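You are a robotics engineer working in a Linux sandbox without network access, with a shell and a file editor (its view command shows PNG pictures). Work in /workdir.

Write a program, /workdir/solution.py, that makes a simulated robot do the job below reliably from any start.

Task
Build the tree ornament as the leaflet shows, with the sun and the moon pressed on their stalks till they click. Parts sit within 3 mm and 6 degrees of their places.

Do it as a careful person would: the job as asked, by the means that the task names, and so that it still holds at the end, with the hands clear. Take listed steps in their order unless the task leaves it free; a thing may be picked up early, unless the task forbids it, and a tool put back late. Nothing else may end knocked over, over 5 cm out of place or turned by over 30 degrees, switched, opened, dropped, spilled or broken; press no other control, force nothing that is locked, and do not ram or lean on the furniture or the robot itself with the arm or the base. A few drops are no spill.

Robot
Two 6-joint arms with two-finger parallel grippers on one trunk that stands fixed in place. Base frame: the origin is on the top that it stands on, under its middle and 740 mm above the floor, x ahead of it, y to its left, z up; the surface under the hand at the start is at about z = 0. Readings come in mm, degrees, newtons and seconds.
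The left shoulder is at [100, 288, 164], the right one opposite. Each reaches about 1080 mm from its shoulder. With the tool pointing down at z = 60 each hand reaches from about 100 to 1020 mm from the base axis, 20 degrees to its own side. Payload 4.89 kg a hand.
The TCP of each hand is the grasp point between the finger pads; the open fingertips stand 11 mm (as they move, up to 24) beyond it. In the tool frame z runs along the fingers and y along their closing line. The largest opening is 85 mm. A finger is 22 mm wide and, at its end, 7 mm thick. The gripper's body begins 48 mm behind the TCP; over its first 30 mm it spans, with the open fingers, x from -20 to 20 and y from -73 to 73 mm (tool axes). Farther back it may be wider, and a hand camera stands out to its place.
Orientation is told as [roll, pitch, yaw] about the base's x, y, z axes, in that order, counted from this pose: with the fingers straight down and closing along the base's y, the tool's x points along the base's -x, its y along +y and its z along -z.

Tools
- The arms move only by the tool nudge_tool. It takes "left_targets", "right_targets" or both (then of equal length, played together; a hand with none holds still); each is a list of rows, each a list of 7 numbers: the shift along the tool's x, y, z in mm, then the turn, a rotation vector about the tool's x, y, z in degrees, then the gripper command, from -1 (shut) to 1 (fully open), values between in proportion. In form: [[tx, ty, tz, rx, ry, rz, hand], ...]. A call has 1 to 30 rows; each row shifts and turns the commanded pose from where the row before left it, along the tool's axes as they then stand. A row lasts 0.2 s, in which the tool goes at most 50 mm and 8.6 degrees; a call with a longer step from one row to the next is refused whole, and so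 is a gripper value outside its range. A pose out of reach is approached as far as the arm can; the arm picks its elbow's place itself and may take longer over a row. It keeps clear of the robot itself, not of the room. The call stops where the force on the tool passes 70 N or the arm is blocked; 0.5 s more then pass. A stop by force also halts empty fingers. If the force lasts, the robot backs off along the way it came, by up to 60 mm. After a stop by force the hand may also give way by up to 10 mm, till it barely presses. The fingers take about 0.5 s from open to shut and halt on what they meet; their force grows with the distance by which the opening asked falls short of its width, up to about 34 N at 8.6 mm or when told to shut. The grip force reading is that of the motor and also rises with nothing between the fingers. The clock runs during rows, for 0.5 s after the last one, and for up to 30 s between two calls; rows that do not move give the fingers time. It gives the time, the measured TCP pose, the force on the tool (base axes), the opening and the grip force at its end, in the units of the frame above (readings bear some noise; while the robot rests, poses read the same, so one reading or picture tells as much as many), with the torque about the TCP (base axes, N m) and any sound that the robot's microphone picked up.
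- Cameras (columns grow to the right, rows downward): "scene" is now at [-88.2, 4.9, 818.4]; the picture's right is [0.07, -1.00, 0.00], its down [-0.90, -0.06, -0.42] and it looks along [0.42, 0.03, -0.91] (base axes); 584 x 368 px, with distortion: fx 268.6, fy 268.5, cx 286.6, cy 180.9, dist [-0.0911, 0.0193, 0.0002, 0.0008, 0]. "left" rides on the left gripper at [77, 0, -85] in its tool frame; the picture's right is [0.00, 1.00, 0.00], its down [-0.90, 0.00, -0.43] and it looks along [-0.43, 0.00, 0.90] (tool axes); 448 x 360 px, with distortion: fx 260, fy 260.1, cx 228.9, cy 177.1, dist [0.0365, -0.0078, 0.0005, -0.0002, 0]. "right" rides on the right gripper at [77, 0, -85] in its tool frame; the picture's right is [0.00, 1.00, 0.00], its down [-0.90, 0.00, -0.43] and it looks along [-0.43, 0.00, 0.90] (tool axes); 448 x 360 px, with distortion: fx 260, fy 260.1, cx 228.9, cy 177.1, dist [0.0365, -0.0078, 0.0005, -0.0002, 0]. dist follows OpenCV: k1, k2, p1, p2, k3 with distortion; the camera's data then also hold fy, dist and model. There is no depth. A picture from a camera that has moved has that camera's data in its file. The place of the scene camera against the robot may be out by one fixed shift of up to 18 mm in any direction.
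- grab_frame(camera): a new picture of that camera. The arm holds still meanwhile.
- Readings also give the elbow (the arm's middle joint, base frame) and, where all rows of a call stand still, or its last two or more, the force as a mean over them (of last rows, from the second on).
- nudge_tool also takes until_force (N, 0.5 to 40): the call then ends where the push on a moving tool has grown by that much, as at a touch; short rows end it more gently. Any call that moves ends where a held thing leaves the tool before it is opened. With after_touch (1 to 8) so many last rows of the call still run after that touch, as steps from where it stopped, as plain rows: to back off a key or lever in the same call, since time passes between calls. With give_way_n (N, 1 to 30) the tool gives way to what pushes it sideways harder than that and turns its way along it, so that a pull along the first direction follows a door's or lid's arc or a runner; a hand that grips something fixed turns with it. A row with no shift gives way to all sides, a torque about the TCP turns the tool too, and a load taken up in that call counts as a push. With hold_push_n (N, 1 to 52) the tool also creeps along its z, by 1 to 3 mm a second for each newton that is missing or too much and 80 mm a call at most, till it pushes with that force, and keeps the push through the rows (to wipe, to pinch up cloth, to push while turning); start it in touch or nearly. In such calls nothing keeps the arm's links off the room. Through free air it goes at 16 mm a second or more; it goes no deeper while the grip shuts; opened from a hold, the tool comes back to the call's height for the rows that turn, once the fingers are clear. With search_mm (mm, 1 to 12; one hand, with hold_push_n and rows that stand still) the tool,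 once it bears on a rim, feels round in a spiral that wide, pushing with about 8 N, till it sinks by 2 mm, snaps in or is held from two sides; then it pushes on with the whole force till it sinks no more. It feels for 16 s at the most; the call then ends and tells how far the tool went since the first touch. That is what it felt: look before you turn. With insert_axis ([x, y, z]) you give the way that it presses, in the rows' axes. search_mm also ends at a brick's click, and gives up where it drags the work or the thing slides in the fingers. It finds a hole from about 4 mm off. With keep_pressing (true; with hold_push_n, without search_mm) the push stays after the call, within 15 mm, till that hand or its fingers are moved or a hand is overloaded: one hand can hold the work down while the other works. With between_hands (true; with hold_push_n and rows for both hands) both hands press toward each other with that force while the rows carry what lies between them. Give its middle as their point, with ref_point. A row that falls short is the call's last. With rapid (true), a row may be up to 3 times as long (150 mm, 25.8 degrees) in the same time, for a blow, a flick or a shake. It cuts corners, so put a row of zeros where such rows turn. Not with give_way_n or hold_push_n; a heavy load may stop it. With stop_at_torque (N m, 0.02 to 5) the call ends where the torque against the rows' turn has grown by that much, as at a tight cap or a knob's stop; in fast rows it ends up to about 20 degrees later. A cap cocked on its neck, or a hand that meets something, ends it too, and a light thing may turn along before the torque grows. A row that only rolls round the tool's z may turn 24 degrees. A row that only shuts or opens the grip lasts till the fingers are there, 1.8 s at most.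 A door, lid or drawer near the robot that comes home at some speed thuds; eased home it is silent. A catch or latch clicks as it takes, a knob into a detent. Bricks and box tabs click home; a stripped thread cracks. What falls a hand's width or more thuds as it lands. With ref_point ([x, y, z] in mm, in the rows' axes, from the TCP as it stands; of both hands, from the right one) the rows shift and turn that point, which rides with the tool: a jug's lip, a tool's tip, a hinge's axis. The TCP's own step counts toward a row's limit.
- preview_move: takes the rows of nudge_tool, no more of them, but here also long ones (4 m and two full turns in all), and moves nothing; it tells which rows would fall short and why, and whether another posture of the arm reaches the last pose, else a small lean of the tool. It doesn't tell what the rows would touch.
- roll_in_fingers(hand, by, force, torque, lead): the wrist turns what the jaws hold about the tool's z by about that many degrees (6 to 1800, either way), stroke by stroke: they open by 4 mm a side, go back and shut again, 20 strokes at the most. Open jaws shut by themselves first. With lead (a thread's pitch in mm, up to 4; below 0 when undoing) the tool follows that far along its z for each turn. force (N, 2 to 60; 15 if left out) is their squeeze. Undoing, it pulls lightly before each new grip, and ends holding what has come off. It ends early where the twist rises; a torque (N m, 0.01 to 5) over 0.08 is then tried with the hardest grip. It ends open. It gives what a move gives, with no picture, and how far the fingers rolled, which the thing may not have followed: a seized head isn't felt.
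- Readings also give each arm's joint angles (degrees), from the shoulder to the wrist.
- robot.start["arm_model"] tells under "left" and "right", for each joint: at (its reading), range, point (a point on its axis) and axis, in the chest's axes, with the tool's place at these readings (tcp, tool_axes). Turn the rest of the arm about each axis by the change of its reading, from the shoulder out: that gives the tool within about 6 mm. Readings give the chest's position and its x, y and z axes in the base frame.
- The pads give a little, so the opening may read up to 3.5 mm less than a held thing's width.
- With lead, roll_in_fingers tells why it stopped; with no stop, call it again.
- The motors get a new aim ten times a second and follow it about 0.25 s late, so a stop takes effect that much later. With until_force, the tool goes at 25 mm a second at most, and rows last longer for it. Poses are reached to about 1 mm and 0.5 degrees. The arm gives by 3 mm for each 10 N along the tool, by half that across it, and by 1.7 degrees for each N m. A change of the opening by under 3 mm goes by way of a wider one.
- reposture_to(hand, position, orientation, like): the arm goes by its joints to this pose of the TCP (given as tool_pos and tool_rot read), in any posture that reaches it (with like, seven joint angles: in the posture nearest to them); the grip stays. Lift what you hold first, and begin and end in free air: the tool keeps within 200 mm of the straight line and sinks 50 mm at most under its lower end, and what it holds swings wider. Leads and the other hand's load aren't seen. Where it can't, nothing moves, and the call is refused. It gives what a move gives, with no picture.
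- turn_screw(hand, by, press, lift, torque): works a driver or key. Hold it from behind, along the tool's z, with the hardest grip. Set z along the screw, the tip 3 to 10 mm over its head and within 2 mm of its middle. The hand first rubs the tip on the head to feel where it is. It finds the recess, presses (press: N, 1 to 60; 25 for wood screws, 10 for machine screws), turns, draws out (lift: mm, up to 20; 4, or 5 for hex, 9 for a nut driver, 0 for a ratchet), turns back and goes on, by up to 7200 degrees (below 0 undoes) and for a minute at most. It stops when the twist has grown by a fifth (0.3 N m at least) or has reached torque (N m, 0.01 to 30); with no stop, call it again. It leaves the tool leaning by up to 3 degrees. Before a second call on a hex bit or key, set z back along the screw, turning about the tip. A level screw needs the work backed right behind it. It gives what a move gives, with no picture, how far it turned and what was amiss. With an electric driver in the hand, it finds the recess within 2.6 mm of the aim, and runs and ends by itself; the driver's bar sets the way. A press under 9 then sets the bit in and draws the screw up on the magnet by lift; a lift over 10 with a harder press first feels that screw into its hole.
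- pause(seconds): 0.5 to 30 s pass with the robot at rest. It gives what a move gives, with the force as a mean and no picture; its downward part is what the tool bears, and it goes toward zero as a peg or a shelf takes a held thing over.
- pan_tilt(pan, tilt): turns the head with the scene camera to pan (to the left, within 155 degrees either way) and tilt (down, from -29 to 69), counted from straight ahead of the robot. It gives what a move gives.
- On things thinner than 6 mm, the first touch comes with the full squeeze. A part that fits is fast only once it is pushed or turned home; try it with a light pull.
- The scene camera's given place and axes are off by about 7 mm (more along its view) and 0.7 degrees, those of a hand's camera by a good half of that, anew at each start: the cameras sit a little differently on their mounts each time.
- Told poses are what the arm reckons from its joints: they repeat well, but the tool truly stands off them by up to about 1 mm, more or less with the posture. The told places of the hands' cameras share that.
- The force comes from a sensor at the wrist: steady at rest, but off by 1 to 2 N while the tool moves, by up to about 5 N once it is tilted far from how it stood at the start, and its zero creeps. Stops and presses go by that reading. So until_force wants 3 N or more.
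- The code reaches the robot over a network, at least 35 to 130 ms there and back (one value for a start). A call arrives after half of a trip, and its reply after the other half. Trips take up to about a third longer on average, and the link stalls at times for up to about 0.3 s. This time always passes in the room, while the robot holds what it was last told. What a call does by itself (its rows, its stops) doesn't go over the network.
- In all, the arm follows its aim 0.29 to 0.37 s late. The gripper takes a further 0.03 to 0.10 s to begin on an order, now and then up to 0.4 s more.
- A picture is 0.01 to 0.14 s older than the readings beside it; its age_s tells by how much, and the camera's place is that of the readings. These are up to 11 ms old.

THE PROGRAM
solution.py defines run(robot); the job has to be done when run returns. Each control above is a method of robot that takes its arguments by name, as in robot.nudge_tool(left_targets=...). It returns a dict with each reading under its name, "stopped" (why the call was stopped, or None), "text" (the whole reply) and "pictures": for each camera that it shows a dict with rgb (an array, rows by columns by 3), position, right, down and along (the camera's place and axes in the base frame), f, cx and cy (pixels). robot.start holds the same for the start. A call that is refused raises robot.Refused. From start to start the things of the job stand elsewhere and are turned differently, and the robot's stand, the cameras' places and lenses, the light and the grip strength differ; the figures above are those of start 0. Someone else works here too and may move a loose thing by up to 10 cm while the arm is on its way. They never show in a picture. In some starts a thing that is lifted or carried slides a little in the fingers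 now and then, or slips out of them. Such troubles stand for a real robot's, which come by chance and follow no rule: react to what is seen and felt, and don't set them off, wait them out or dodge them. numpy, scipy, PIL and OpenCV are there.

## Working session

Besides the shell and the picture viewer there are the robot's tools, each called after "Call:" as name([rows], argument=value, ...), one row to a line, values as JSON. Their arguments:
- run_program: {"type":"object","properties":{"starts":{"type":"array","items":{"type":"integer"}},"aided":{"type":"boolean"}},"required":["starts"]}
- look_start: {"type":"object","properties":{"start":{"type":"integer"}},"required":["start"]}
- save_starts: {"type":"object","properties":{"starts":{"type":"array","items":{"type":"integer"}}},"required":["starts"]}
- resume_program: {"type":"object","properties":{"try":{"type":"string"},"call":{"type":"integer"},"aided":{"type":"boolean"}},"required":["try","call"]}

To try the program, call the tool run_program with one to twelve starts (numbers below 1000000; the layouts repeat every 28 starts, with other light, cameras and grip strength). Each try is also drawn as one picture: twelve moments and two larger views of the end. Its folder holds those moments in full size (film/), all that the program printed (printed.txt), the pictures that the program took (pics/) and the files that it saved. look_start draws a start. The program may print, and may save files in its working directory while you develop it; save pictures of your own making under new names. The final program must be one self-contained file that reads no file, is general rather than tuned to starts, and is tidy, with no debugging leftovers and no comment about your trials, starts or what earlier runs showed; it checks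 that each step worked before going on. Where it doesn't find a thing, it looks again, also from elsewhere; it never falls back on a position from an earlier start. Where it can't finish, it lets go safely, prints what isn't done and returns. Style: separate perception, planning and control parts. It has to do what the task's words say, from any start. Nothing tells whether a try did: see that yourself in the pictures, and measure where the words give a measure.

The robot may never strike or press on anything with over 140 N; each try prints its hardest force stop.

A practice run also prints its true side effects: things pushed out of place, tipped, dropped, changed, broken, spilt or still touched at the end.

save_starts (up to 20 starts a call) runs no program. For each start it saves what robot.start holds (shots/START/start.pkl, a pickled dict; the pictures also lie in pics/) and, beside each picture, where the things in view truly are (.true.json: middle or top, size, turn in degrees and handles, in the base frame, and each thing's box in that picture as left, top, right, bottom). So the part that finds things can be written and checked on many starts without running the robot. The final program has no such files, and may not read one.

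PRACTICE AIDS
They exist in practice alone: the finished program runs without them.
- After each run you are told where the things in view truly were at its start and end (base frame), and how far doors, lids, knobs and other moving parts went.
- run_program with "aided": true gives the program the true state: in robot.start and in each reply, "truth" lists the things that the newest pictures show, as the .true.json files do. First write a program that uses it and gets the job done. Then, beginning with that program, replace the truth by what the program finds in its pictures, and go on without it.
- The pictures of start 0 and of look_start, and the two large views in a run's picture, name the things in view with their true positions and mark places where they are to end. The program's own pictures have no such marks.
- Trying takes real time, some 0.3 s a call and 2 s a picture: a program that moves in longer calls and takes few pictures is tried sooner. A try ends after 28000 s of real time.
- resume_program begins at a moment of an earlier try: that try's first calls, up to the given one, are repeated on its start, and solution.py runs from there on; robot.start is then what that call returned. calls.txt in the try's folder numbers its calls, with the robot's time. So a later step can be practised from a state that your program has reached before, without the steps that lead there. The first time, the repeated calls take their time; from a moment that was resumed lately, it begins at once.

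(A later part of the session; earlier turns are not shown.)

Call:
run_program(starts=[80,81,82,83,89,91,102,103,104,105,106,107])

```text
start 80: the program ran to its end; ended at 559 s after 307 calls; force stops 0; side effects: none; picture: runs/022_start80/film.png
truly, at the start (base frame, mm): tall wooden tree half middle [435.0, 180.0, 66.0], turned -90.0 degrees; green resin tree half middle [435.0, -240.0, 72.0], turned -90.0 degrees; short wooden tree half middle [245.0, 180.0, 53.0], turned -90.0 degrees; teal resin tree half middle [245.0, -240.0, 54.0], turned -90.0 degrees; tall wooden tree half middle [340.0, 180.0, 66.0], turned -90.0 degrees; green resin tree half middle [340.0, -240.0, 72.0], turned -90.0 degrees; long walnut stalk middle [295.0, -325.0, 86.0], turned -90.0 degrees; short walnut stalk middle [295.0, 265.0, 66.0], turned -90.0 degrees; orange sun ball middle [152.0, -223.0, 17.0], turned 23.0 degrees; white moon ball middle [246.0, -350.0, 27.0], turned -87.0 degrees; ornament leaflet middle [619.0, -20.0, 133.0], turned -94.0 degrees; red t-shirt middle [617.0, 377.0, 31.0], its own corners (two of the hem, then the upper outer ends) [[695.0, 384.0, 1.0], [623.0, 374.0, 1.0], [566.0, 478.0, 1.0], [671.0, 302.0, 1.0]], the middle of its top edge [533.0, 401.0, 5.0], 20% lying open; blue ornament base middle [337.0, -30.0, 28.0], turned -90.0 degrees; ornament parts board middle [335.0, -30.0, 15.0], turned -90.0 degrees
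truly, at the end (base frame, mm): tall wooden tree half middle [318.0, 65.0, 77.0], turned -90.0 degrees; green resin tree half middle [318.0, -125.0, 98.0], turned 0.0 degrees; short wooden tree half middle [310.0, -30.0, 64.0], turned -90.0 degrees; teal resin tree half middle [310.0, -30.0, 80.0], turned 0.0 degrees; tall wooden tree half middle [318.0, -125.0, 77.0], turned -90.0 degrees; green resin tree half middle [318.0, 65.0, 98.0], turned 0.0 degrees; long walnut stalk middle [377.0, 18.0, 97.0], turned -30.0 degrees; short walnut stalk middle [377.0, -78.0, 77.0], turned -120.0 degrees; orange sun ball middle [377.0, 18.0, 178.0], turned 38.0 degrees; white moon ball middle [377.0, -78.0, 133.0], turned -117.0 degrees; red t-shirt middle [617.0, 377.0, 31.0], its own corners (two of the hem, then the upper outer ends) [[695.0, 384.0, 1.0], [623.0, 374.0, 1.0], [566.0, 478.0, 1.0], [671.0, 302.0, 1.0]], the middle of its top edge [533.0, 401.0, 5.0], 20% lying open
Trying again: the right arm cannot reach.
Trying again: the right arm cannot reach.
The ornament is built.

start 81: the simulator could not run this start; take another

start 82: the program ran to its end; ended at 524 s after 292 calls; force stops 0; side effects: none; picture: runs/022_start82/film.png
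truly, at the start (base frame, mm): tall wooden tree half middle [335.0, 230.0, 66.0], turned -90.0 degrees; green resin tree half middle [335.0, -190.0, 72.0], turned -90.0 degrees; short wooden tree half middle [145.0, 230.0, 53.0], turned -90.0 degrees; teal resin tree half middle [145.0, -190.0, 54.0], turned -90.0 degrees; tall wooden tree half middle [240.0, 230.0, 66.0], turned -90.0 degrees; green resin tree half middle [240.0, -190.0, 72.0], turned -90.0 degrees; long walnut stalk middle [195.0, -275.0, 86.0], turned -90.0 degrees; short walnut stalk middle [195.0, 315.0, 66.0], turned -90.0 degrees; orange sun ball middle [93.0, -141.0, 31.0], turned 65.0 degrees; white moon ball middle [62.0, 197.0, 13.0], turned -91.0 degrees; ornament leaflet middle [502.0, 18.0, 133.0], turned -88.0 degrees; red t-shirt middle [518.0, 427.0, 31.0], its own corners (two of the hem, then the upper outer ends) [[595.0, 434.0, 1.0], [523.0, 424.0, 1.0], [467.0, 528.0, 1.0], [572.0, 352.0, 1.0]], the middle of its top edge [433.0, 451.0, 5.0], 20% lying open; blue ornament base middle [237.0, 20.0, 28.0], turned -90.0 degrees; ornament parts board middle [235.0, 20.0, 15.0], turned -90.0 degrees
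truly, at the end (base frame, mm): tall wooden tree half middle [216.0, 115.0, 77.0], turned -90.0 degrees; green resin tree half middle [216.0, -75.0, 98.0], turned 0.0 degrees; short wooden tree half middle [210.0, 20.0, 64.0], turned -90.0 degrees; teal resin tree half middle [210.0, 21.0, 80.0], turned 0.0 degrees; tall wooden tree half middle [217.0, -75.0, 77.0], turned -90.0 degrees; green resin tree half middle [216.0, 115.0, 98.0], turned 0.0 degrees; long walnut stalk middle [277.0, 68.0, 97.0], turned -33.0 degrees; short walnut stalk middle [277.0, -28.0, 77.0], turned -149.0 degrees; orange sun ball middle [277.0, 68.0, 178.0], turned 64.0 degrees; white moon ball middle [277.0, -28.0, 133.0], turned -92.0 degrees; red t-shirt middle [518.0, 427.0, 31.0], its own corners (two of the hem, then the upper outer ends) [[595.0, 434.0, 1.0], [523.0, 424.0, 1.0], [467.0, 528.0, 1.0], [572.0, 352.0, 1.0]], the middle of its top edge [433.0, 451.0, 5.0], 20% lying open
The ornament is built.

start 83: the program ran to its end; ended at 545 s after 291 calls; force stops 0; side effects: none; picture: runs/022_start83/film.png
truly, at the start (base frame, mm): tall wooden tree half middle [385.0, 180.0, 66.0], turned -90.0 degrees; green resin tree half middle [385.0, -240.0, 72.0], turned -90.0 degrees; short wooden tree half middle [195.0, 180.0, 53.0], turned -90.0 degrees; teal resin tree half middle [195.0, -240.0, 54.0], turned -90.0 degrees; tall wooden tree half middle [290.0, 180.0, 66.0], turned -90.0 degrees; green resin tree half middle [290.0, -240.0, 72.0], turned -90.0 degrees; long walnut stalk middle [245.0, -325.0, 86.0], turned -90.0 degrees; short walnut stalk middle [245.0, 265.0, 66.0], turned -90.0 degrees; orange sun ball middle [199.0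, 251.0, 31.0], turned 84.0 degrees; white moon ball middle [111.0, 221.0, 13.0], turned -106.0 degrees; ornament leaflet middle [568.0, -59.0, 133.0], turned -91.0 degrees; red t-shirt middle [568.0, 377.0, 31.0], its own corners (two of the hem, then the upper outer ends) [[645.0, 384.0, 1.0], [573.0, 374.0, 1.0], [517.0, 478.0, 1.0], [622.0, 302.0, 1.0]], the middle of its top edge [483.0, 401.0, 5.0], 20% lying open; blue ornament base middle [287.0, -30.0, 28.0], turned -90.0 degrees; ornament parts board middle [285.0, -30.0, 15.0], turned -90.0 degrees
truly, at the end (base frame, mm): tall wooden tree half middle [266.0, 65.0, 77.0], turned -90.0 degrees; green resin tree half middle [266.0, -125.0, 98.0], turned 0.0 degrees; short wooden tree half middle [258.0, -30.0, 64.0], turned -90.0 degrees; teal resin tree half middle [259.0, -30.0, 80.0], turned 0.0 degrees; tall wooden tree half middle [266.0, -125.0, 77.0], turned -90.0 degrees; green resin tree half middle [266.0, 65.0, 98.0], turned 0.0 degrees; long walnut stalk middle [326.0, 18.0, 97.0], turned -30.0 degrees; short walnut stalk middle [326.0, -78.0, 77.0], turned -120.0 degrees; orange sun ball middle [326.0, 18.0, 178.0], turned 68.0 degrees; white moon ball middle [326.0, -78.0, 133.0], turned -107.0 degrees; red t-shirt middle [568.0, 377.0, 31.0], its own corners (two of the hem, then the upper outer ends) [[645.0, 384.0, 1.0], [573.0, 374.0, 1.0], [517.0, 478.0, 1.0], [622.0, 302.0, 1.0]], the middle of its top edge [483.0, 401.0, 5.0], 20% lying open; ornament leaflet middle [568.0, -59.0, 133.0], turned -91.0 degrees
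The ornament is built.

start 89: the program ran to its end; ended at 741 s after 413 calls; force stops 0; side effects: none; picture: runs/022_start89/film.png
truly, at the start (base frame, mm): tall wooden tree half middle [335.0, 230.0, 66.0], turned -90.0 degrees; green resin tree half middle [335.0, -190.0, 72.0], turned -90.0 degrees; short wooden tree half middle [145.0, 230.0, 53.0], turned -90.0 degrees; teal resin tree half middle [145.0, -190.0, 54.0], turned -90.0 degrees; tall wooden tree half middle [240.0, 230.0, 66.0], turned -90.0 degrees; green resin tree half middle [240.0, -190.0, 72.0], turned -90.0 degrees; long walnut stalk middle [195.0, -275.0, 86.0], turned -90.0 degrees; orange sun ball middle [92.0, -167.0, 31.0], turned -38.0 degrees; white moon ball middle [107.0, 257.0, 27.0], turned 53.0 degrees; ornament leaflet middle [514.0, 50.0, 133.0], turned -85.0 degrees; red t-shirt middle [518.0, 427.0, 31.0], its own corners (two of the hem, then the upper outer ends) [[595.0, 434.0, 1.0], [523.0, 424.0, 1.0], [467.0, 528.0, 1.0], [572.0, 352.0, 1.0]], the middle of its top edge [433.0, 451.0, 5.0], 20% lying open; blue ornament base middle [237.0, 20.0, 28.0], turned -90.0 degrees; ornament parts board middle [235.0, 20.0, 15.0], turned -90.0 degrees
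truly, at the end (base frame, mm): tall wooden tree half middle [216.0, 115.0, 77.0], turned -90.0 degrees; green resin tree half middle [216.0, -75.0, 98.0], turned 0.0 degrees; short wooden tree half middle [208.0, 20.0, 64.0], turned -90.0 degrees; teal resin tree half middle [208.0, 20.0, 80.0], turned 0.0 degrees; tall wooden tree half middle [216.0, -75.0, 77.0], turned -90.0 degrees; green resin tree half middle [216.0, 115.0, 98.0], turned 0.0 degrees; long walnut stalk middle [277.0, 68.0, 97.0], turned -30.0 degrees; short walnut stalk middle [277.0, -28.0, 77.0], turned -150.0 degrees; orange sun ball middle [277.0, 68.0, 178.0], turned -36.0 degrees; white moon ball middle [277.0, -28.0, 133.0], turned 38.0 degrees; red t-shirt middle [518.0, 427.0, 31.0], its own corners (two of the hem, then the upper outer ends) [[595.0, 434.0, 1.0], [523.0, 424.0, 1.0], [467.0, 528.0, 1.0], [572.0, 352.0, 1.0]], the middle of its top edge [433.0, 451.0, 5.0], 20% lying open; ornament leaflet middle [514.0, 50.0, 133.0], turned -85.0 degrees
The ornament is built.

start 91: the program ran to its end; ended at 676 s after 343 calls; force stops 0; side effects: none; picture: runs/022_start91/film.png
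truly, at the start (base frame, mm): tall wooden tree half middle [385.0, 130.0, 66.0], turned -90.0 degrees; green resin tree half middle [385.0, -290.0, 72.0], turned -90.0 degrees; short wooden tree half middle [195.0, 130.0, 53.0], turned -90.0 degrees; teal resin tree half middle [195.0, -290.0, 54.0], turned -90.0 degrees; tall wooden tree half middle [290.0, 130.0, 66.0], turned -90.0 degrees; green resin tree half middle [290.0, -290.0, 72.0], turned -90.0 degrees; long walnut stalk middle [245.0, -375.0, 86.0], turned -90.0 degrees; short walnut stalk middle [245.0, 215.0, 66.0], turned -90.0 degrees; orange sun ball middle [358.0, 222.0, 31.0], turned -69.0 degrees; white moon ball middle [340.0, -456.0, 13.0], turned -134.0 degrees; ornament leaflet middle [552.0, -77.0, 133.0], turned -89.0 degrees; red t-shirt middle [568.0, 327.0, 31.0], its own corners (two of the hem, then the upper outer ends) [[645.0, 334.0, 1.0], [573.0, 324.0, 1.0], [517.0, 428.0, 1.0], [622.0, 252.0, 1.0]], the middle of its top edge [483.0, 351.0, 5.0], 20% lying open; blue ornament base middle [287.0, -80.0, 28.0], turned -90.0 degrees; ornament parts board middle [285.0, -80.0, 15.0], turned -90.0 degrees
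truly, at the end (base frame, mm): tall wooden tree half middle [267.0, 15.0, 77.0], turned -90.0 degrees; green resin tree half middle [267.0, -175.0, 98.0], turned 0.0 degrees; short wooden tree half middle [258.0, -80.0, 64.0], turned -90.0 degrees; teal resin tree half middle [258.0, -79.0, 80.0], turned 0.0 degrees; tall wooden tree half middle [267.0, -175.0, 77.0], turned -90.0 degrees; green resin tree half middle [267.0, 15.0, 98.0], turned 0.0 degrees; long walnut stalk middle [327.0, -32.0, 97.0], turned -30.0 degrees; short walnut stalk middle [327.0, -128.0, 77.0], turned -122.0 degrees; orange sun ball middle [327.0, -32.0, 178.0], turned -100.0 degrees; white moon ball middle [327.0, -128.0, 133.0], turned 88.0 degrees; red t-shirt middle [568.0, 327.0, 31.0], its own corners (two of the hem, then the upper outer ends) [[645.0, 334.0, 1.0], [573.0, 324.0, 1.0], [517.0, 428.0, 1.0], [622.0, 252.0, 1.0]], the middle of its top edge [483.0, 351.0, 5.0], 20% lying open; ornament leaflet middle [552.0, -77.0, 133.0], turned -89.0 degrees
Trying again: the moon has to be taken another way.
Trying again: the moon has to be taken another way.
The ornament is built.

start 102: the program ran to its end; ended at 612 s after 305 calls; force stops 0; side effects: none; picture: runs/022_start102/film.png
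truly, at the start (base frame, mm): tall wooden tree half middle [385.0, 230.0, 66.0], turned -90.0 degrees; green resin tree half middle [385.0, -190.0, 72.0], turned -90.0 degrees; short wooden tree half middle [195.0, 230.0, 53.0], turned -90.0 degrees; teal resin tree half middle [195.0, -190.0, 54.0], turned -90.0 degrees; tall wooden tree half middle [290.0, 230.0, 66.0], turned -90.0 degrees; green resin tree half middle [290.0, -190.0, 72.0], turned -90.0 degrees; long walnut stalk middle [245.0, -275.0, 86.0], turned -90.0 degrees; short walnut stalk middle [245.0, 315.0, 66.0], turned -90.0 degrees; orange sun ball middle [402.0, 59.0, 31.0], turned -60.0 degrees; white moon ball middle [101.0, 189.0, 13.0], turned -38.0 degrees; red t-shirt middle [568.0, 427.0, 31.0], its own corners (two of the hem, then the upper outer ends) [[645.0, 434.0, 1.0], [573.0, 424.0, 1.0], [517.0, 528.0, 1.0], [622.0, 352.0, 1.0]], the middle of its top edge [483.0, 451.0, 5.0], 20% lying open; ornament leaflet middle [563.0, 54.0, 133.0], turned -85.0 degrees; blue ornament base middle [287.0, 20.0, 28.0], turned -90.0 degrees; ornament parts board middle [285.0, 20.0, 15.0], turned -90.0 degrees
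truly, at the end (base frame, mm): tall wooden tree half middle [267.0, 115.0, 77.0], turned -90.0 degrees; green resin tree half middle [268.0, -75.0, 98.0], turned 0.0 degrees; short wooden tree half middle [259.0, 20.0, 64.0], turned -90.0 degrees; teal resin tree half middle [259.0, 20.0, 80.0], turned 0.0 degrees; tall wooden tree half middle [268.0, -75.0, 77.0], turned -90.0 degrees; green resin tree half middle [267.0, 114.0, 98.0], turned 0.0 degrees; long walnut stalk middle [327.0, 68.0, 97.0], turned -60.0 degrees; short walnut stalk middle [327.0, -28.0, 77.0], turned -85.0 degrees; orange sun ball middle [327.0, 68.0, 178.0], turned -59.0 degrees; white moon ball middle [327.0, -28.0, 133.0], turned -37.0 degrees; red t-shirt middle [568.0, 427.0, 31.0], its own corners (two of the hem, then the upper outer ends) [[645.0, 434.0, 1.0], [573.0, 424.0, 1.0], [517.0, 528.0, 1.0], [622.0, 352.0, 1.0]], the middle of its top edge [483.0, 451.0, 5.0], 20% lying open; ornament leaflet middle [563.0, 54.0, 133.0], turned -85.0 degrees
Trying again: the short stalk did not go into its seat.
The ornament is built.

start 103: the program ran to its end; ended at 658 s after 344 calls; force stops 0; side effects: none; picture: runs/022_start103/film.png
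truly, at the start (base frame, mm): tall wooden tree half middle [335.0, 230.0, 66.0], turned -90.0 degrees; green resin tree half middle [335.0, -190.0, 72.0], turned -90.0 degrees; short wooden tree half middle [145.0, 230.0, 53.0], turned -90.0 degrees; teal resin tree half middle [145.0, -190.0, 54.0], turned -90.0 degrees; tall wooden tree half middle [240.0, 230.0, 66.0], turned -90.0 degrees; green resin tree half middle [240.0, -190.0, 72.0], turned -90.0 degrees; long walnut stalk middle [195.0, -275.0, 86.0], turned -90.0 degrees; short walnut stalk middle [195.0, 315.0, 66.0], turned -90.0 degrees; orange sun ball middle [98.0, -228.0, 31.0], turned 58.0 degrees; white moon ball middle [150.0, -327.0, 13.0], turned 127.0 degrees; ornament leaflet middle [508.0, 27.0, 133.0], turned -91.0 degrees; red t-shirt middle [518.0, 427.0, 31.0], its own corners (two of the hem, then the upper outer ends) [[595.0, 434.0, 1.0], [523.0, 424.0, 1.0], [467.0, 528.0, 1.0], [572.0, 352.0, 1.0]], the middle of its top edge [433.0, 451.0, 5.0], 20% lying open; blue ornament base middle [237.0, 20.0, 28.0], turned -90.0 degrees; ornament parts board middle [235.0, 20.0, 15.0], turned -90.0 degrees
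truly, at the end (base frame, mm): tall wooden tree half middle [217.0, 115.0, 77.0], turned -90.0 degrees; green resin tree half middle [216.0, -75.0, 98.0], turned 0.0 degrees; short wooden tree half middle [210.0, 20.0, 64.0], turned -90.0 degrees; teal resin tree half middle [210.0, 21.0, 80.0], turned 0.0 degrees; tall wooden tree half middle [217.0, -75.0, 77.0], turned -90.0 degrees; green resin tree half middle [216.0, 115.0, 98.0], turned 0.0 degrees; long walnut stalk middle [277.0, 68.0, 97.0], turned -30.0 degrees; short walnut stalk middle [277.0, -28.0, 77.0], turned -149.0 degrees; orange sun ball middle [277.0, 68.0, 178.0], turned 58.0 degrees; white moon ball middle [277.0, -28.0, 133.0], turned -112.0 degrees; red t-shirt middle [518.0, 427.0, 31.0], its own corners (two of the hem, then the upper outer ends) [[595.0, 434.0, 1.0], [523.0, 424.0, 1.0], [467.0, 528.0, 1.0], [572.0, 352.0, 1.0]], the middle of its top edge [433.0, 451.0, 5.0], 20% lying open; ornament leaflet middle [508.0, 27.0, 133.0], turned -91.0 degrees
Trying again: no hand can get at the moon.
Trying again: the left arm cannot reach.
The ornament is built.

start 104: the program ran to its end; ended at 701 s after 342 calls; force stops 0; side effects: none; picture: runs/022_start104/film.png
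truly, at the start (base frame, mm): tall wooden tree half middle [335.0, 230.0, 66.0], turned -90.0 degrees; green resin tree half middle [335.0, -190.0, 72.0], turned -90.0 degrees; short wooden tree half middle [145.0, 230.0, 53.0], turned -90.0 degrees; teal resin tree half middle [145.0, -190.0, 54.0], turned -90.0 degrees; tall wooden tree half middle [240.0, 230.0, 66.0], turned -90.0 degrees; green resin tree half middle [240.0, -190.0, 72.0], turned -90.0 degrees; long walnut stalk middle [195.0, -275.0, 86.0], turned -90.0 degrees; short walnut stalk middle [195.0, 315.0, 66.0], turned -90.0 degrees; orange sun ball middle [72.0, 175.0, 18.0], turned 90.0 degrees; white moon ball middle [197.0, 277.0, 27.0], turned 166.0 degrees; ornament leaflet middle [509.0, 20.0, 133.0], turned -86.0 degrees; blue ornament base middle [237.0, 20.0, 28.0], turned -90.0 degrees; ornament parts board middle [235.0, 20.0, 15.0], turned -90.0 degrees; red t-shirt middle [518.0, 427.0, 31.0], its own corners (two of the hem, then the upper outer ends) [[595.0, 434.0, 1.0], [523.0, 424.0, 1.0], [467.0, 528.0, 1.0], [572.0, 352.0, 1.0]], the middle of its top edge [433.0, 451.0, 5.0], 20% lying open
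truly, at the end (base frame, mm): tall wooden tree half middle [216.0, 115.0, 77.0], turned -90.0 degrees; green resin tree half middle [218.0, -75.0, 98.0], turned 0.0 degrees; short wooden tree half middle [210.0, 20.0, 64.0], turned -90.0 degrees; teal resin tree half middle [210.0, 20.0, 80.0], turned 0.0 degrees; tall wooden tree half middle [218.0, -75.0, 77.0], turned -90.0 degrees; green resin tree half middle [216.0, 115.0, 98.0], turned -180.0 degrees; long walnut stalk middle [277.0, 68.0, 97.0], turned -32.0 degrees; short walnut stalk middle [277.0, -28.0, 77.0], turned -150.0 degrees; orange sun ball middle [277.0, 68.0, 178.0], turned -133.0 degrees; white moon ball middle [277.0, -28.0, 133.0], turned 136.0 degrees; red t-shirt middle [518.0, 427.0, 31.0], its own corners (two of the hem, then the upper outer ends) [[595.0, 434.0, 1.0], [523.0, 424.0, 1.0], [467.0, 528.0, 1.0], [572.0, 352.0, 1.0]], the middle of its top edge [433.0, 451.0, 5.0], 20% lying open
Trying again: the sun did not click.
Trying again: the left resin half slipped out of the fingers.
The ornament is built.

start 105: the program ran to its end; ended at 612 s after 333 calls; force stops 0; side effects: none; picture: runs/022_start105/film.png
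truly, at the start (base frame, mm): tall wooden tree half middle [335.0, 180.0, 66.0], turned -90.0 degrees; green resin tree half middle [335.0, -240.0, 72.0], turned -90.0 degrees; short wooden tree half middle [145.0, 180.0, 53.0], turned -90.0 degrees; teal resin tree half middle [145.0, -240.0, 54.0], turned -90.0 degrees; tall wooden tree half middle [240.0, 180.0, 66.0], turned -90.0 degrees; green resin tree half middle [240.0, -240.0, 72.0], turned -90.0 degrees; long walnut stalk middle [195.0, -325.0, 86.0], turned -90.0 degrees; short walnut stalk middle [195.0, 265.0, 66.0], turned -90.0 degrees; orange sun ball middle [22.0, -237.0, 17.0], turned 52.0 degrees; white moon ball middle [67.0, 188.0, 13.0], turned -140.0 degrees; red t-shirt middle [518.0, 377.0, 31.0], its own corners (two of the hem, then the upper outer ends) [[595.0, 384.0, 1.0], [523.0, 374.0, 1.0], [467.0, 478.0, 1.0], [572.0, 302.0, 1.0]], the middle of its top edge [433.0, 401.0, 5.0], 20% lying open; ornament leaflet middle [501.0, -38.0, 133.0], turned -88.0 degrees
truly, at the end (base frame, mm): tall wooden tree half middle [218.0, 65.0, 77.0], turned -90.0 degrees; green resin tree half middle [218.0, -125.0, 98.0], turned 0.0 degrees; short wooden tree half middle [209.0, -30.0, 64.0], turned -90.0 degrees; teal resin tree half middle [209.0, -30.0, 80.0], turned 0.0 degrees; tall wooden tree half middle [218.0, -125.0, 77.0], turned -90.0 degrees; green resin tree half middle [218.0, 65.0, 98.0], turned 0.0 degrees; long walnut stalk middle [277.0, 18.0, 97.0], turned -30.0 degrees; short walnut stalk middle [277.0, -78.0, 77.0], turned -120.0 degrees; orange sun ball middle [277.0, 18.0, 178.0], turned 5.0 degrees; white moon ball middle [277.0, -78.0, 133.0], turned -125.0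 degrees; red t-shirt middle [518.0, 377.0, 31.0], its own corners (two of the hem, then the upper outer ends) [[595.0, 384.0, 1.0], [523.0, 374.0, 1.0], [467.0, 478.0, 1.0], [572.0, 302.0, 1.0]], the middle of its top edge [433.0, 401.0, 5.0], 20% lying open; ornament leaflet middle [501.0, -38.0, 133.0], turned -88.0 degrees
Trying again: the sun has to be taken another way.
The ornament is built.

start 106: the program ran to its end; ended at 708 s after 374 calls; force stops 0; side effects: none; picture: runs/022_start106/film.png
truly, at the start (base frame, mm): tall wooden tree half middle [335.0, 180.0, 66.0], turned -90.0 degrees; green resin tree half middle [335.0, -240.0, 72.0], turned -90.0 degrees; short wooden tree half middle [145.0, 180.0, 53.0], turned -90.0 degrees; teal resin tree half middle [145.0, -240.0, 54.0], turned -90.0 degrees; tall wooden tree half middle [240.0, 180.0, 66.0], turned -90.0 degrees; green resin tree half middle [240.0, -240.0, 72.0], turned -90.0 degrees; long walnut stalk middle [195.0, -325.0, 86.0], turned -90.0 degrees; short walnut stalk middle [195.0, 265.0, 66.0], turned -90.0 degrees; orange sun ball middle [359.0, 70.0, 31.0], turned -49.0 degrees; white moon ball middle [122.0, 246.0, 27.0], turned 13.0 degrees; ornament leaflet middle [530.0, -34.0, 133.0], turned -91.0 degrees; red t-shirt middle [517.0, 377.0, 31.0], its own corners (two of the hem, then the upper outer ends) [[595.0, 384.0, 1.0], [523.0, 374.0, 1.0], [466.0, 478.0, 1.0], [571.0, 302.0, 1.0]], the middle of its top edge [433.0, 401.0, 5.0], 20% lying open; blue ornament base middle [237.0, -30.0, 28.0], turned -90.0 degrees; ornament parts board middle [235.0, -30.0, 15.0], turned -90.0 degrees
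truly, at the end (base frame, mm): tall wooden tree half middle [216.0, 65.0, 77.0], turned -90.0 degrees; green resin tree half middle [218.0, -125.0, 98.0], turned 0.0 degrees; short wooden tree half middle [209.0, -30.0, 64.0], turned -90.0 degrees; teal resin tree half middle [209.0, -29.0, 80.0], turned 0.0 degrees; tall wooden tree half middle [218.0, -125.0, 77.0], turned -90.0 degrees; green resin tree half middle [216.0, 65.0, 98.0], turned 0.0 degrees; long walnut stalk middle [277.0, 18.0, 97.0], turned -33.0 degrees; short walnut stalk middle [277.0, -78.0, 77.0], turned -120.0 degrees; orange sun ball middle [277.0, 18.0, 178.0], turned -34.0 degrees; white moon ball middle [277.0, -78.0, 133.0], turned -2.0 degrees; red t-shirt middle [517.0, 377.0, 31.0], its own corners (two of the hem, then the upper outer ends) [[595.0, 384.0, 1.0], [523.0, 374.0, 1.0], [466.0, 478.0, 1.0], [571.0, 302.0, 1.0]], the middle of its top edge [433.0, 401.0, 5.0], 20% lying open; ornament leaflet middle [530.0, -34.0, 133.0], turned -91.0 degrees
The ornament is built.

start 107: the program ran to its end; ended at 720 s after 378 calls; force stops 0; side effects: none; picture: runs/022_start107/film.png
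truly, at the start (base frame, mm): tall wooden tree half middle [385.0, 230.0, 66.0], turned -90.0 degrees; green resin tree half middle [385.0, -190.0, 72.0], turned -90.0 degrees; short wooden tree half middle [195.0, 230.0, 53.0], turned -90.0 degrees; teal resin tree half middle [195.0, -190.0, 54.0], turned -90.0 degrees; tall wooden tree half middle [290.0, 230.0, 66.0], turned -90.0 degrees; green resin tree half middle [290.0, -190.0, 72.0], turned -90.0 degrees; long walnut stalk middle [245.0, -275.0, 86.0], turned -90.0 degrees; short walnut stalk middle [245.0, 315.0, 66.0], turned -90.0 degrees; orange sun ball middle [56.0, 228.0, 17.0], turned -114.0 degrees; white moon ball middle [202.0, -348.0, 13.0], turned -124.0 degrees; ornament leaflet middle [554.0, 50.0, 133.0], turned -92.0 degrees; red t-shirt middle [568.0, 427.0, 31.0], its own corners (two of the hem, then the upper outer ends) [[645.0, 434.0, 1.0], [573.0, 424.0, 1.0], [517.0, 528.0, 1.0], [622.0, 352.0, 1.0]], the middle of its top edge [483.0, 451.0, 5.0], 20% lying open; blue ornament base middle [287.0, 20.0, 28.0], turned -90.0 degrees; ornament parts board middle [285.0, 20.0, 15.0], turned -90.0 degrees
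truly, at the end (base frame, mm): tall wooden tree half middle [268.0, 115.0, 77.0], turned -90.0 degrees; green resin tree half middle [266.0, -75.0, 98.0], turned 0.0 degrees; short wooden tree half middle [260.0, 20.0, 64.0], turned -90.0 degrees; teal resin tree half middle [260.0, 20.0, 80.0], turned 0.0 degrees; tall wooden tree half middle [267.0, -75.0, 77.0], turned -90.0 degrees; green resin tree half middle [268.0, 115.0, 98.0], turned 0.0 degrees; long walnut stalk middle [327.0, 68.0, 97.0], turned -59.0 degrees; short walnut stalk middle [327.0, -28.0, 77.0], turned -147.0 degrees; orange sun ball middle [327.0, 68.0, 178.0], turned 94.0 degrees; white moon ball middle [327.0, -28.0, 133.0], turned 147.0 degrees; red t-shirt middle [568.0, 427.0, 31.0], its own corners (two of the hem, then the upper outer ends) [[645.0, 434.0, 1.0], [573.0, 424.0, 1.0], [517.0, 528.0, 1.0], [622.0, 352.0, 1.0]], the middle of its top edge [483.0, 451.0, 5.0], 20% lying open; ornament leaflet middle [554.0, 50.0, 133.0], turned -92.0 degrees
Trying again: the moon has to be taken another way.
Trying again: the moon has to be taken another way.
Trying again: the sun has to be taken another way.
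The ornament is built.
```

```bash
cd /workdir && python dev/sum.py 022 2>&1 | tail -60; awk 'length>120' src/*.py | wc -l; wc -l src/*.py
```

```text
022_start80 307 559s CPU 33 OK F5 92:OUT OF REACH 92:right arm cannot reach. 172:search 197:search 222:search 274:OUT OF REACH 274:right arm cannot reach.
022_start82 292 524s CPU 30 OK F4 161:search 186:search
022_start83 291 544s CPU 31 OK F10 159:search 184:search 209:search
022_start89 413 741s CPU 42 OK F3
022_start91 343 676s CPU 50 OK F9 46:search 102:moon has to be taken another way. 124:moon has to be taken another way. 212:search 261:search
022_start102 305 612s CPU 36 OK F11 46:search 47:short stalk did not go into its seat. 198:search 223:search
022_start103 344 658s CPU 58 OK F4 46:search 97:no hand can get at the moon. 122:OUT OF REACH 123:left arm cannot reach.
022_start104 342 701s CPU 57 OK F20 148:sun did not click. 210:search 279:LEFT THE 279:left resin half SLIP
022_start105 333 612s CPU 37 OK F3 91:fit(MOON 0.52) 147:sun has to be taken another way.
022_start106 374 708s CPU 38 OK F7 46:search 72:search 292:search
022_start107 378 720s CPU 48 OK F5 105:moon has to be taken another way. 128:moon has to be taken another way. 191:sun has to be taken another way. 236:fit(SHORT_WOOD 0.55) 247:search 272:search
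0
  176 src/a_geometry.py
  369 src/b_kit.py
  108 src/c_body.py
  269 src/d_perception.py
  210 src/e_planning.py
  151 src/f_control.py
  379 src/g_job.py
 1662 total
```

```bash
cd /workdir && cat src/g_job.py
```

```text
# ======================================================================================
# The job
# ======================================================================================

class Surveyor:
    """Takes the cameras where they are needed and keeps the world model true."""

    def __init__(self, rig, world):
        self.rig, self.world = rig, world
        self.sure_of_kit = False

    def fit(self, thing, views, *slacks, guesses=(), mount_slack=FIXED):
        """A thing's pose as the views show it. A fit in a wider slack wins only if it is clearly better."""
        solids = self.world.solids(thing) + MAST
        best, needed = None, thing.shape.agreement
        for slack in slacks:
            fits = [fit_outline(views, thing.shape, guess, slack, solids, mount_slack)
                    for guess in guesses or [thing.pose]]
            pose, agreement = max(fits, key=lambda fit: fit[1])
            if agreement > needed:
                best, needed = pose, agreement + 0.1
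        if best is None:
            raise Setback(f"the {thing.name} is not where it was expected")
        return best

    def refine(self, thing, views, *slacks, **options):
        self.world.move(thing, self.fit(thing, views, *slacks, **options))

    def overviews(self):
        """Views of the table: the scene camera's, then the hand cameras' from one place after another."""
        for arm in self.rig.arms:
            self.rig.park(arm)
        yield self.rig.view("scene")
        for arm in self.rig.arms:
            for x, y, azimuth in ((200, 330, 0), (430, 300, 180), (400, 60, 180), (90, 130, 0)):
                point = np.array([x, -arm.kinematics.side * y, BASE_TOP + 5])
                self.rig.give_room(arm)
                with suppress(Setback):
                    yield self.rig.look(arm, point[None], bearing(azimuth, 20), 330)

    def survey(self):
        """Finds the kit and the leaflet, and calibrates the cameras on the kit."""
        world = self.world
        self.rig.robot.pan_tilt(pan=0, tilt=66)
        overviews = self.overviews()
        scene = next(overviews)
        self.spot_large(world.leaflet, scene)
        if not any(self.spot_large(world.base, view) for view in chain([scene], overviews)):
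            raise Setback("the ornament base was not found")
        if world.board.pose is None:
            world.move(world.board, world.base.pose)
        for arm in self.rig.arms:
            self.calibrate(arm)
        self.refine(world.board, [scene], FIXED, mount_slack=SCENE_MOUNT)
        self.rig.mounts["scene"] = scene.mount
        self.spot_large(world.leaflet, scene)
        for part in world.parts:
            if part.pose is None:
                part.pose = next(iter(self.sightings(part, scene)), None)
        self.sure_of_kit = True

    def spot_large(self, thing, view):
        """Takes a rough pose for the base or the leaflet from a view. Returns whether it shows there."""
        poses = spot(view, thing.shape, MAST)
        if poses:
            self.world.move(thing, poses[0])
        return bool(poses)

    def calibrate(self, arm):
        """Fits a hand camera's mount, the base's pose and the board's to views from several sides."""
        base, side = self.world.base, arm.kinematics.side
        self.rig.give_room(arm)
        views = [self.rig.look(arm, apply(base.pose, [45 * Z]), bearing(180, 20), 290)]
        self.spot_large(base, views[0])
        views += [self.rig.look(arm, apply(base.pose, [45 * Z]), bearing(side * azimuth, slant), 230)
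                  for azimuth, slant in ((-100, 50), (170, 40), (70, 25))]
        self.refine(base, views, SPOTTED, mount_slack=HAND_MOUNT)
        self.rig.mounts[arm.hand] = views[0].mount
        self.refine(self.world.board, views, MEASURED, 5 * SPOTTED, guesses=[self.world.board.pose, base.pose])

    def check_base(self, arm):
        """Corrects the base's pose from where a hand now is. If it has moved, a new survey is due."""
        base, expected = self.world.base, self.world.base.pose
        self.sure_of_kit = False
        self.refine(base, [self.rig.view(arm.hand)], MEASURED)
        self.sure_of_kit = norm(place(base.pose - expected)[:2]) < 2.2

    def check_unmoved(self, arm, part):
        """Makes sure, as far as a hand's camera now sees it, that a part still lies where it did."""
        view, solids = self.rig.view(arm.hand), self.world.solids(part) + MAST
        in_sight = len(view.visible_outline(part.shape, part.pose, solids)[0]) > 30
        if in_sight and fit_outline([view], part.shape, part.pose, MEASURED, solids)[1] < 0.8 * part.shape.agreement:
            raise Setback(f"the {part.name} is no longer where it was")

    def look_round(self, arm, part, directions, count, spacing=0):
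        """Close views of a part from up to so many of the directions, that many degrees apart."""
        points = apply(part.pose, part.shape.spheres[:, :3])
        distance = 160 + norm(np.ptp(points, axis=0)) / 3
        return self.rig.look_round(arm, points, directions, distance, count, spacing, part)

    def measure(self, arm, part, *slacks, **options):
        """Looks closely at a part from several sides and corrects its pose."""
        if part.is_loose_ball():
            views = self.look_round(arm, part, bearing(ALL_ROUND, 56), 3, 70)
        else:
            views = self.look_round(arm, part, part.shape.sightlines(part.pose), 2, 50)
        self.refine_part(part, views, *slacks, **options)

    def refine_part(self, part, views, *slacks, **options):
        """Corrects a part's pose from views. Returns whether they show which way round it is."""
        if not isinstance(part.shape, Ball):
            self.refine(part, views, *slacks, **options)
            return True
        self.refine(part, views, *(slack * (1, 1, 1, 0, 0, 0) for slack in slacks), **options)
        socket = find_socket(views, part.shape, place(part.pose), self.world.solids(part))
        if socket is not None:
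            part.pose = shift(place(part.pose)) @ turn_onto(-Z, socket)
        return socket is not None

    def sightings(self, ball, view):
        """Poses in which a view seems to show a ball lying."""
        return spot(view, ball.shape, self.world.solids(ball) + MAST, self.world.surface)

    def visit(self, part):
        """Measures a part with the nearer hand; a loose ball first from above, since it may have moved."""
        arm = self.rig.nearest_arm(place(part.pose))
        self.rig.give_room(arm)
        if part.is_loose_ball():
            poses = self.sightings(part, self.rig.look(arm, place(part.pose)[None], Z, 230, part))
            if not poses:
                raise Setback(f"the {part.name} is not where it was expected")
            if norm(place(poses[0] - part.pose)) > 6:
                part.pose = poses[0]
            self.measure(arm, part, LYING)
        elif part.stands_in is self.world.board:
            self.measure(arm, part, STANDING, DISTURBED)
        else:
            not_on_its_head = [pose for pose in part.shape.lookalikes(part.pose) if z_axis(pose) @ Z > -0.8]
            self.measure(arm, part, DISTURBED, 2 * DISTURBED, guesses=not_on_its_head)

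    def search_round(self, part, centre):
        """Poses near a place in which views from high up show a long part, the likeliest first."""
        world, shape, arm = self.world, part.shape, self.rig.nearest_arm(centre)
        self.rig.give_room(arm)
        views = self.rig.look_round(arm, np.array([[*centre[:2], 50]]), bearing(ALL_ROUND, 35), 300, 4, 35, part)
        solids = world.solids(part) + MAST
        known = [solid for thing in (world.leaflet, *world.parts) if thing is not part for solid in thing.solids()]
        homes = [home for home in (world.holder(part), world.seat(part)) if norm((place(home) - centre)[:2]) < 120]
        guesses = [*homes, *locate(views, shape, centre, solids, known)]
        fits = [fit_outline(views, shape, guess, DISTURBED, solids) for guess in guesses]
        fits.sort(key=lambda fit: -fit[1])
        return [pose for pose, agreement in fits if agreement > 0.85 * shape.agreement]

    def whereabouts(self, part):
        """Poses that a part may have: the last known one, then what looks at the whole table suggest."""
        board = self.world.board
        if part.pose is not None:
            part.last_place = place(part.pose)
            yield part.pose
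        if part.stands_in is board:
            self.survey()
            yield part.pose
        if isinstance(part.shape, Ball):
            for view in self.overviews():
                yield from self.sightings(part, view)
            return
        part.pose = self.world.holder(part)     # the arms keep clear of it there, in case it fell back
        for centre in (part.last_place, *apply(board.pose, World.SEARCH_SPOTS)):
            with suppress(Setback):
                yield from self.search_round(part, centre)

    def find(self, part):
        """Measures a part where it was last seen, or else searches the table for it."""
        for pose in self.whereabouts(part):
            last_known = part.pose, part.clicked, part.stands_in
            if pose is not part.pose:
                part.pose, part.clicked, part.stands_in = pose, False, None
            with suppress(Setback):
                return self.visit(part)
            part.pose, part.clicked, part.stands_in = last_known
        self.sure_of_kit = False
        raise Setback(f"the {part.name} was not found")

    def inspect_grip(self, arm):
        """Shows a held part to the other hand's camera to learn how it sits in the fingers."""
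        part, other = arm.load, self.rig.other(arm)
        tool, front = self.rig.planner(arm).display(part.shape, arm.grip, arm.carried())
        self.rig.travel(arm, tool)
        slid = [shift(slide * z_axis(tool)) @ part.pose for slide in range(-4, 33, 4)]
        part.pose = slid[len(slid) // 3]
        views = self.look_round(other, part, front + np.outer((0.65, -0.65), tool[:3, 0]), 2)
        self.rig.give_room(arm)
        slack = DISTURBED if isinstance(part.shape, Ball) else DISPLAYED
        arm.sure_of_grip = self.refine_part(part, views, slack / 3, slack, 3 * slack, guesses=slid)
        seen = inv(arm.pose) @ part.pose
        under_a_pad = turn(X, 90)       # where a ball's socket is if it does not show
        arm.grip = shift(place(seen) * (1, 0, 1)) @ (attitude(seen) if arm.sure_of_grip else under_a_pad)


class Builder:
    """Takes each part to its seat and sees that it sits there."""
    ATTEMPTS = 12

    def __init__(self, robot):
        self.world = World()
        self.rig = Rig(robot, self.world)
        self.surveyor = Surveyor(self.rig, self.world)
        self.troubles = Setback, robot.Refused

    def take(self, arm, part, grasp):
        """Takes a part from above, from where it lies or stands or out of the other hand, and lifts it."""
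        giver, tool = self.rig.other(arm), grasp.tool
        arm.asked_opening = grasp.width + FINGER_ROOM
        self.rig.travel(arm, drawn_back(tool, grasp.rise + RUN_UP))
        if part.is_loose_ball():
            self.surveyor.check_unmoved(arm, part)
        try:
            if arm.line(drawn_back(tool, 12), 8, until_force=8) or arm.line(tool, 4, until_force=8):
                raise Setback(f"the fingers met something on their way to the {part.name}")
            if grasp.crosswise:
                arm.line(drawn_back(tool, -3), 1, until_force=4)        # down to what it lies on
            arm.shut_on(part, grasp)
            arm.sure_of_grip = self.world.stands_true(part) and not giver.load
            if giver.load:
                giver.release()
                giver.line(giver.pose @ BACK_OFF, 8)
        finally:
            arm.draw_back(grasp.rise)

    def pick(self, part):
        """Takes a part with the nearer arm if it can, else with the farther one. Returns that arm."""
        shape, seat, near = part.shape, self.world.seat(part), self.rig.nearest_arm(place(part.pose))
        over_seat = norm(place(part.pose - seat)[:2]) < 10
        rise = HOVER + max(HOLE_DEPTH, shape.depth * over_seat)
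        for arm, posture in ((near, REST), (self.rig.other(near), REST), (self.rig.other(near), ALOFT)):
            grasp = self.rig.planner(arm, part, other_at=posture).grasp(shape, part.pose, seat, rise)
            if grasp:
                self.rig.give_room(arm, posture)
                if arm is not near:
                    planned_for = part.pose
                    self.surveyor.measure(arm, part, MEASURED)
                    grasp.tool = shift(place(part.pose - planned_for)) @ grasp.tool
                self.take(arm, part, grasp)
                return arm
        raise Setback(f"no hand can get at the {part.name}")

    def hand_over(self, giver):
        """Passes a part that was taken crosswise to the other hand, upright. Returns that arm."""
        part, shape, taker = giver.load, giver.load.shape, self.rig.other(giver)
        self.rig.give_room(giver)
        self.rig.travel(giver, self.rig.planner(giver).offering(giver.grip, giver.carried()))
        grasp = None
        with suppress(Setback):
            self.surveyor.measure(taker, part, DISTURBED, 3 * DISTURBED, guesses=shape.lookalikes(part.pose))
            giver.grip = inv(giver.pose) @ part.pose
            grasp = self.rig.planner(taker, part).grasp(shape, part.pose, self.world.seat(part), HOLE_DEPTH + HOVER)
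        if not grasp or grasp.crosswise:
            self.rig.give_room(giver)
            self.set_down(giver)
            raise Setback(f"the {taker.hand} hand cannot take over the {part.name}")
        self.take(taker, part, grasp)
        self.rig.give_room(taker)
        return taker

    def insert(self, arm, tool):
        """Lowers a held part into its seat by touch, and lets it go there."""
        part, shape = arm.load, arm.load.shape
        in_seat = inv(self.world.seat(part)) @ tool
        self.rig.travel(arm, raised(tool, shape.depth + HOVER))
        arm.line(raised(tool, shape.depth + HOVER), 4)
        self.surveyor.check_base(arm)
        tool = self.world.seat(part) @ in_seat
        arm.sure_of_grip = False
        try:
            self.push_home(arm, tool)
            arm.release()
            part.pose = self.world.seat(part)
        finally:
            arm.line(raised(tool, shape.depth + HOVER) if arm.load else drawn_back(arm.pose, 60), 10)

    @staticmethod
    def push_home(arm, tool):
        """Goes down to a tool pose till the held part bears in its seat; a ball, till it clicks."""
        part, shape = arm.load, arm.load.shape

        def stuck():
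            return not part.clicked and place(arm.pose - tool)[2] > min(0.55 * shape.depth, 8)

        arm.line(raised(tool, shape.depth + 12), 4, until_force=6)
        touched = arm.line(raised(tool, -10), 3 if shape.depth < 20 else 4, until_force=6)
        if stuck():
            arm.feel_for_hole(8)
        if stuck() or not (touched or part.clicked):
            raise Setback(f"the {part.name} did not go into its seat")
        if isinstance(shape, Ball) and not part.clicked:
            arm.line(raised(arm.pose, -8), 2, until_force=22)
            if not part.clicked:
                raise Setback(f"the {part.name} did not click")

    def set_down(self, arm):
        """Lets a held part go: a ball on a spare spot with its flat nearer the table, to be taken
        again; any other part in its holder, or lying if it is held crosswise."""
        part, planner = arm.load, self.rig.planner(arm)
        if isinstance(part.shape, Ball):
            tool = planner.set_down(part.shape, arm.grip, self.world.spare_spots())
        else:
            places = self.world.resting_places(part, lying=arm.holds_crosswise())
            tool = planner.placement(part.shape, arm.grip, arm.load_width, places)
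        if tool is None:
            raise Setback(f"there is no place for the {part.name}")
        self.rig.travel(arm, drawn_back(tool, HOLDER_HEIGHT + HOVER))
        arm.lower_and_release(HOLDER_HEIGHT + HOVER + (10 if arm.holds_crosswise() else 2))

    def deliver(self, arm):
        """Seats a held part and measures it there. One that cannot be seated as it is held is set down."""
        part = arm.load

        def placement():
            return self.rig.planner(arm).placement(part.shape, arm.grip, arm.load_width, self.world.seat(part))

        tool = placement()
        if tool is not None and not arm.sure_of_grip:
            self.surveyor.inspect_grip(arm)
            tool = placement()
        if tool is None:
            self.set_down(arm)
            raise Setback(f"the {part.name} has to be taken another way")
        self.insert(arm, tool)
        self.surveyor.measure(arm, part, INSERTED)

    def attempt(self, part):
        """Takes a part, from wherever it is now, to its seat."""
        if not self.surveyor.sure_of_kit:
            self.surveyor.survey()
        arm = next((arm for arm in self.rig.arms if arm.load is part), None)
        if arm is None:
            self.surveyor.find(part)
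            if self.world.sits(part):
                return
            arm = self.pick(part)
        self.deliver(self.hand_over(arm) if arm.holds_crosswise() else arm)
        if not self.world.sits(part):
            raise Setback(f"the {part.name} does not sit right")

    def mount(self, part):
        for count in range(self.ATTEMPTS):
            self.rig.bias = min(count, 2) * 5 * bearing(CHANCE.uniform(0, 360), 90)
            try:
                self.attempt(part)
            except self.troubles as trouble:
                print(f"Trying again: {trouble}.")
            else:
                part.stands_in = self.world.base
                return
        raise Setback(f"the {part.name} could not be seated")

    def clear_hands(self):
        """Sets down whatever is still held and takes both arms out of the way."""
        for arm in sorted(self.rig.arms, key=lambda arm: arm.load is not None):
            with suppress(*self.troubles):
                if arm.load:
                    self.set_down(arm)
            with suppress(*self.troubles):
                if arm.load:
                    arm.lower_and_release(place(arm.pose)[2])
                self.rig.park(arm)


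def run(robot):
    builder = Builder(robot)
    world = builder.world
    try:
        for part in world.parts:
            builder.mount(part)
    except Setback as setback:
        print(f"Giving up: {setback}.")
    builder.clear_hands()
    missing = [part.name for part in world.parts if part.stands_in is not world.base]
    print(f"Not done: {', '.join(missing)}." if missing else "The ornament is built.")
```

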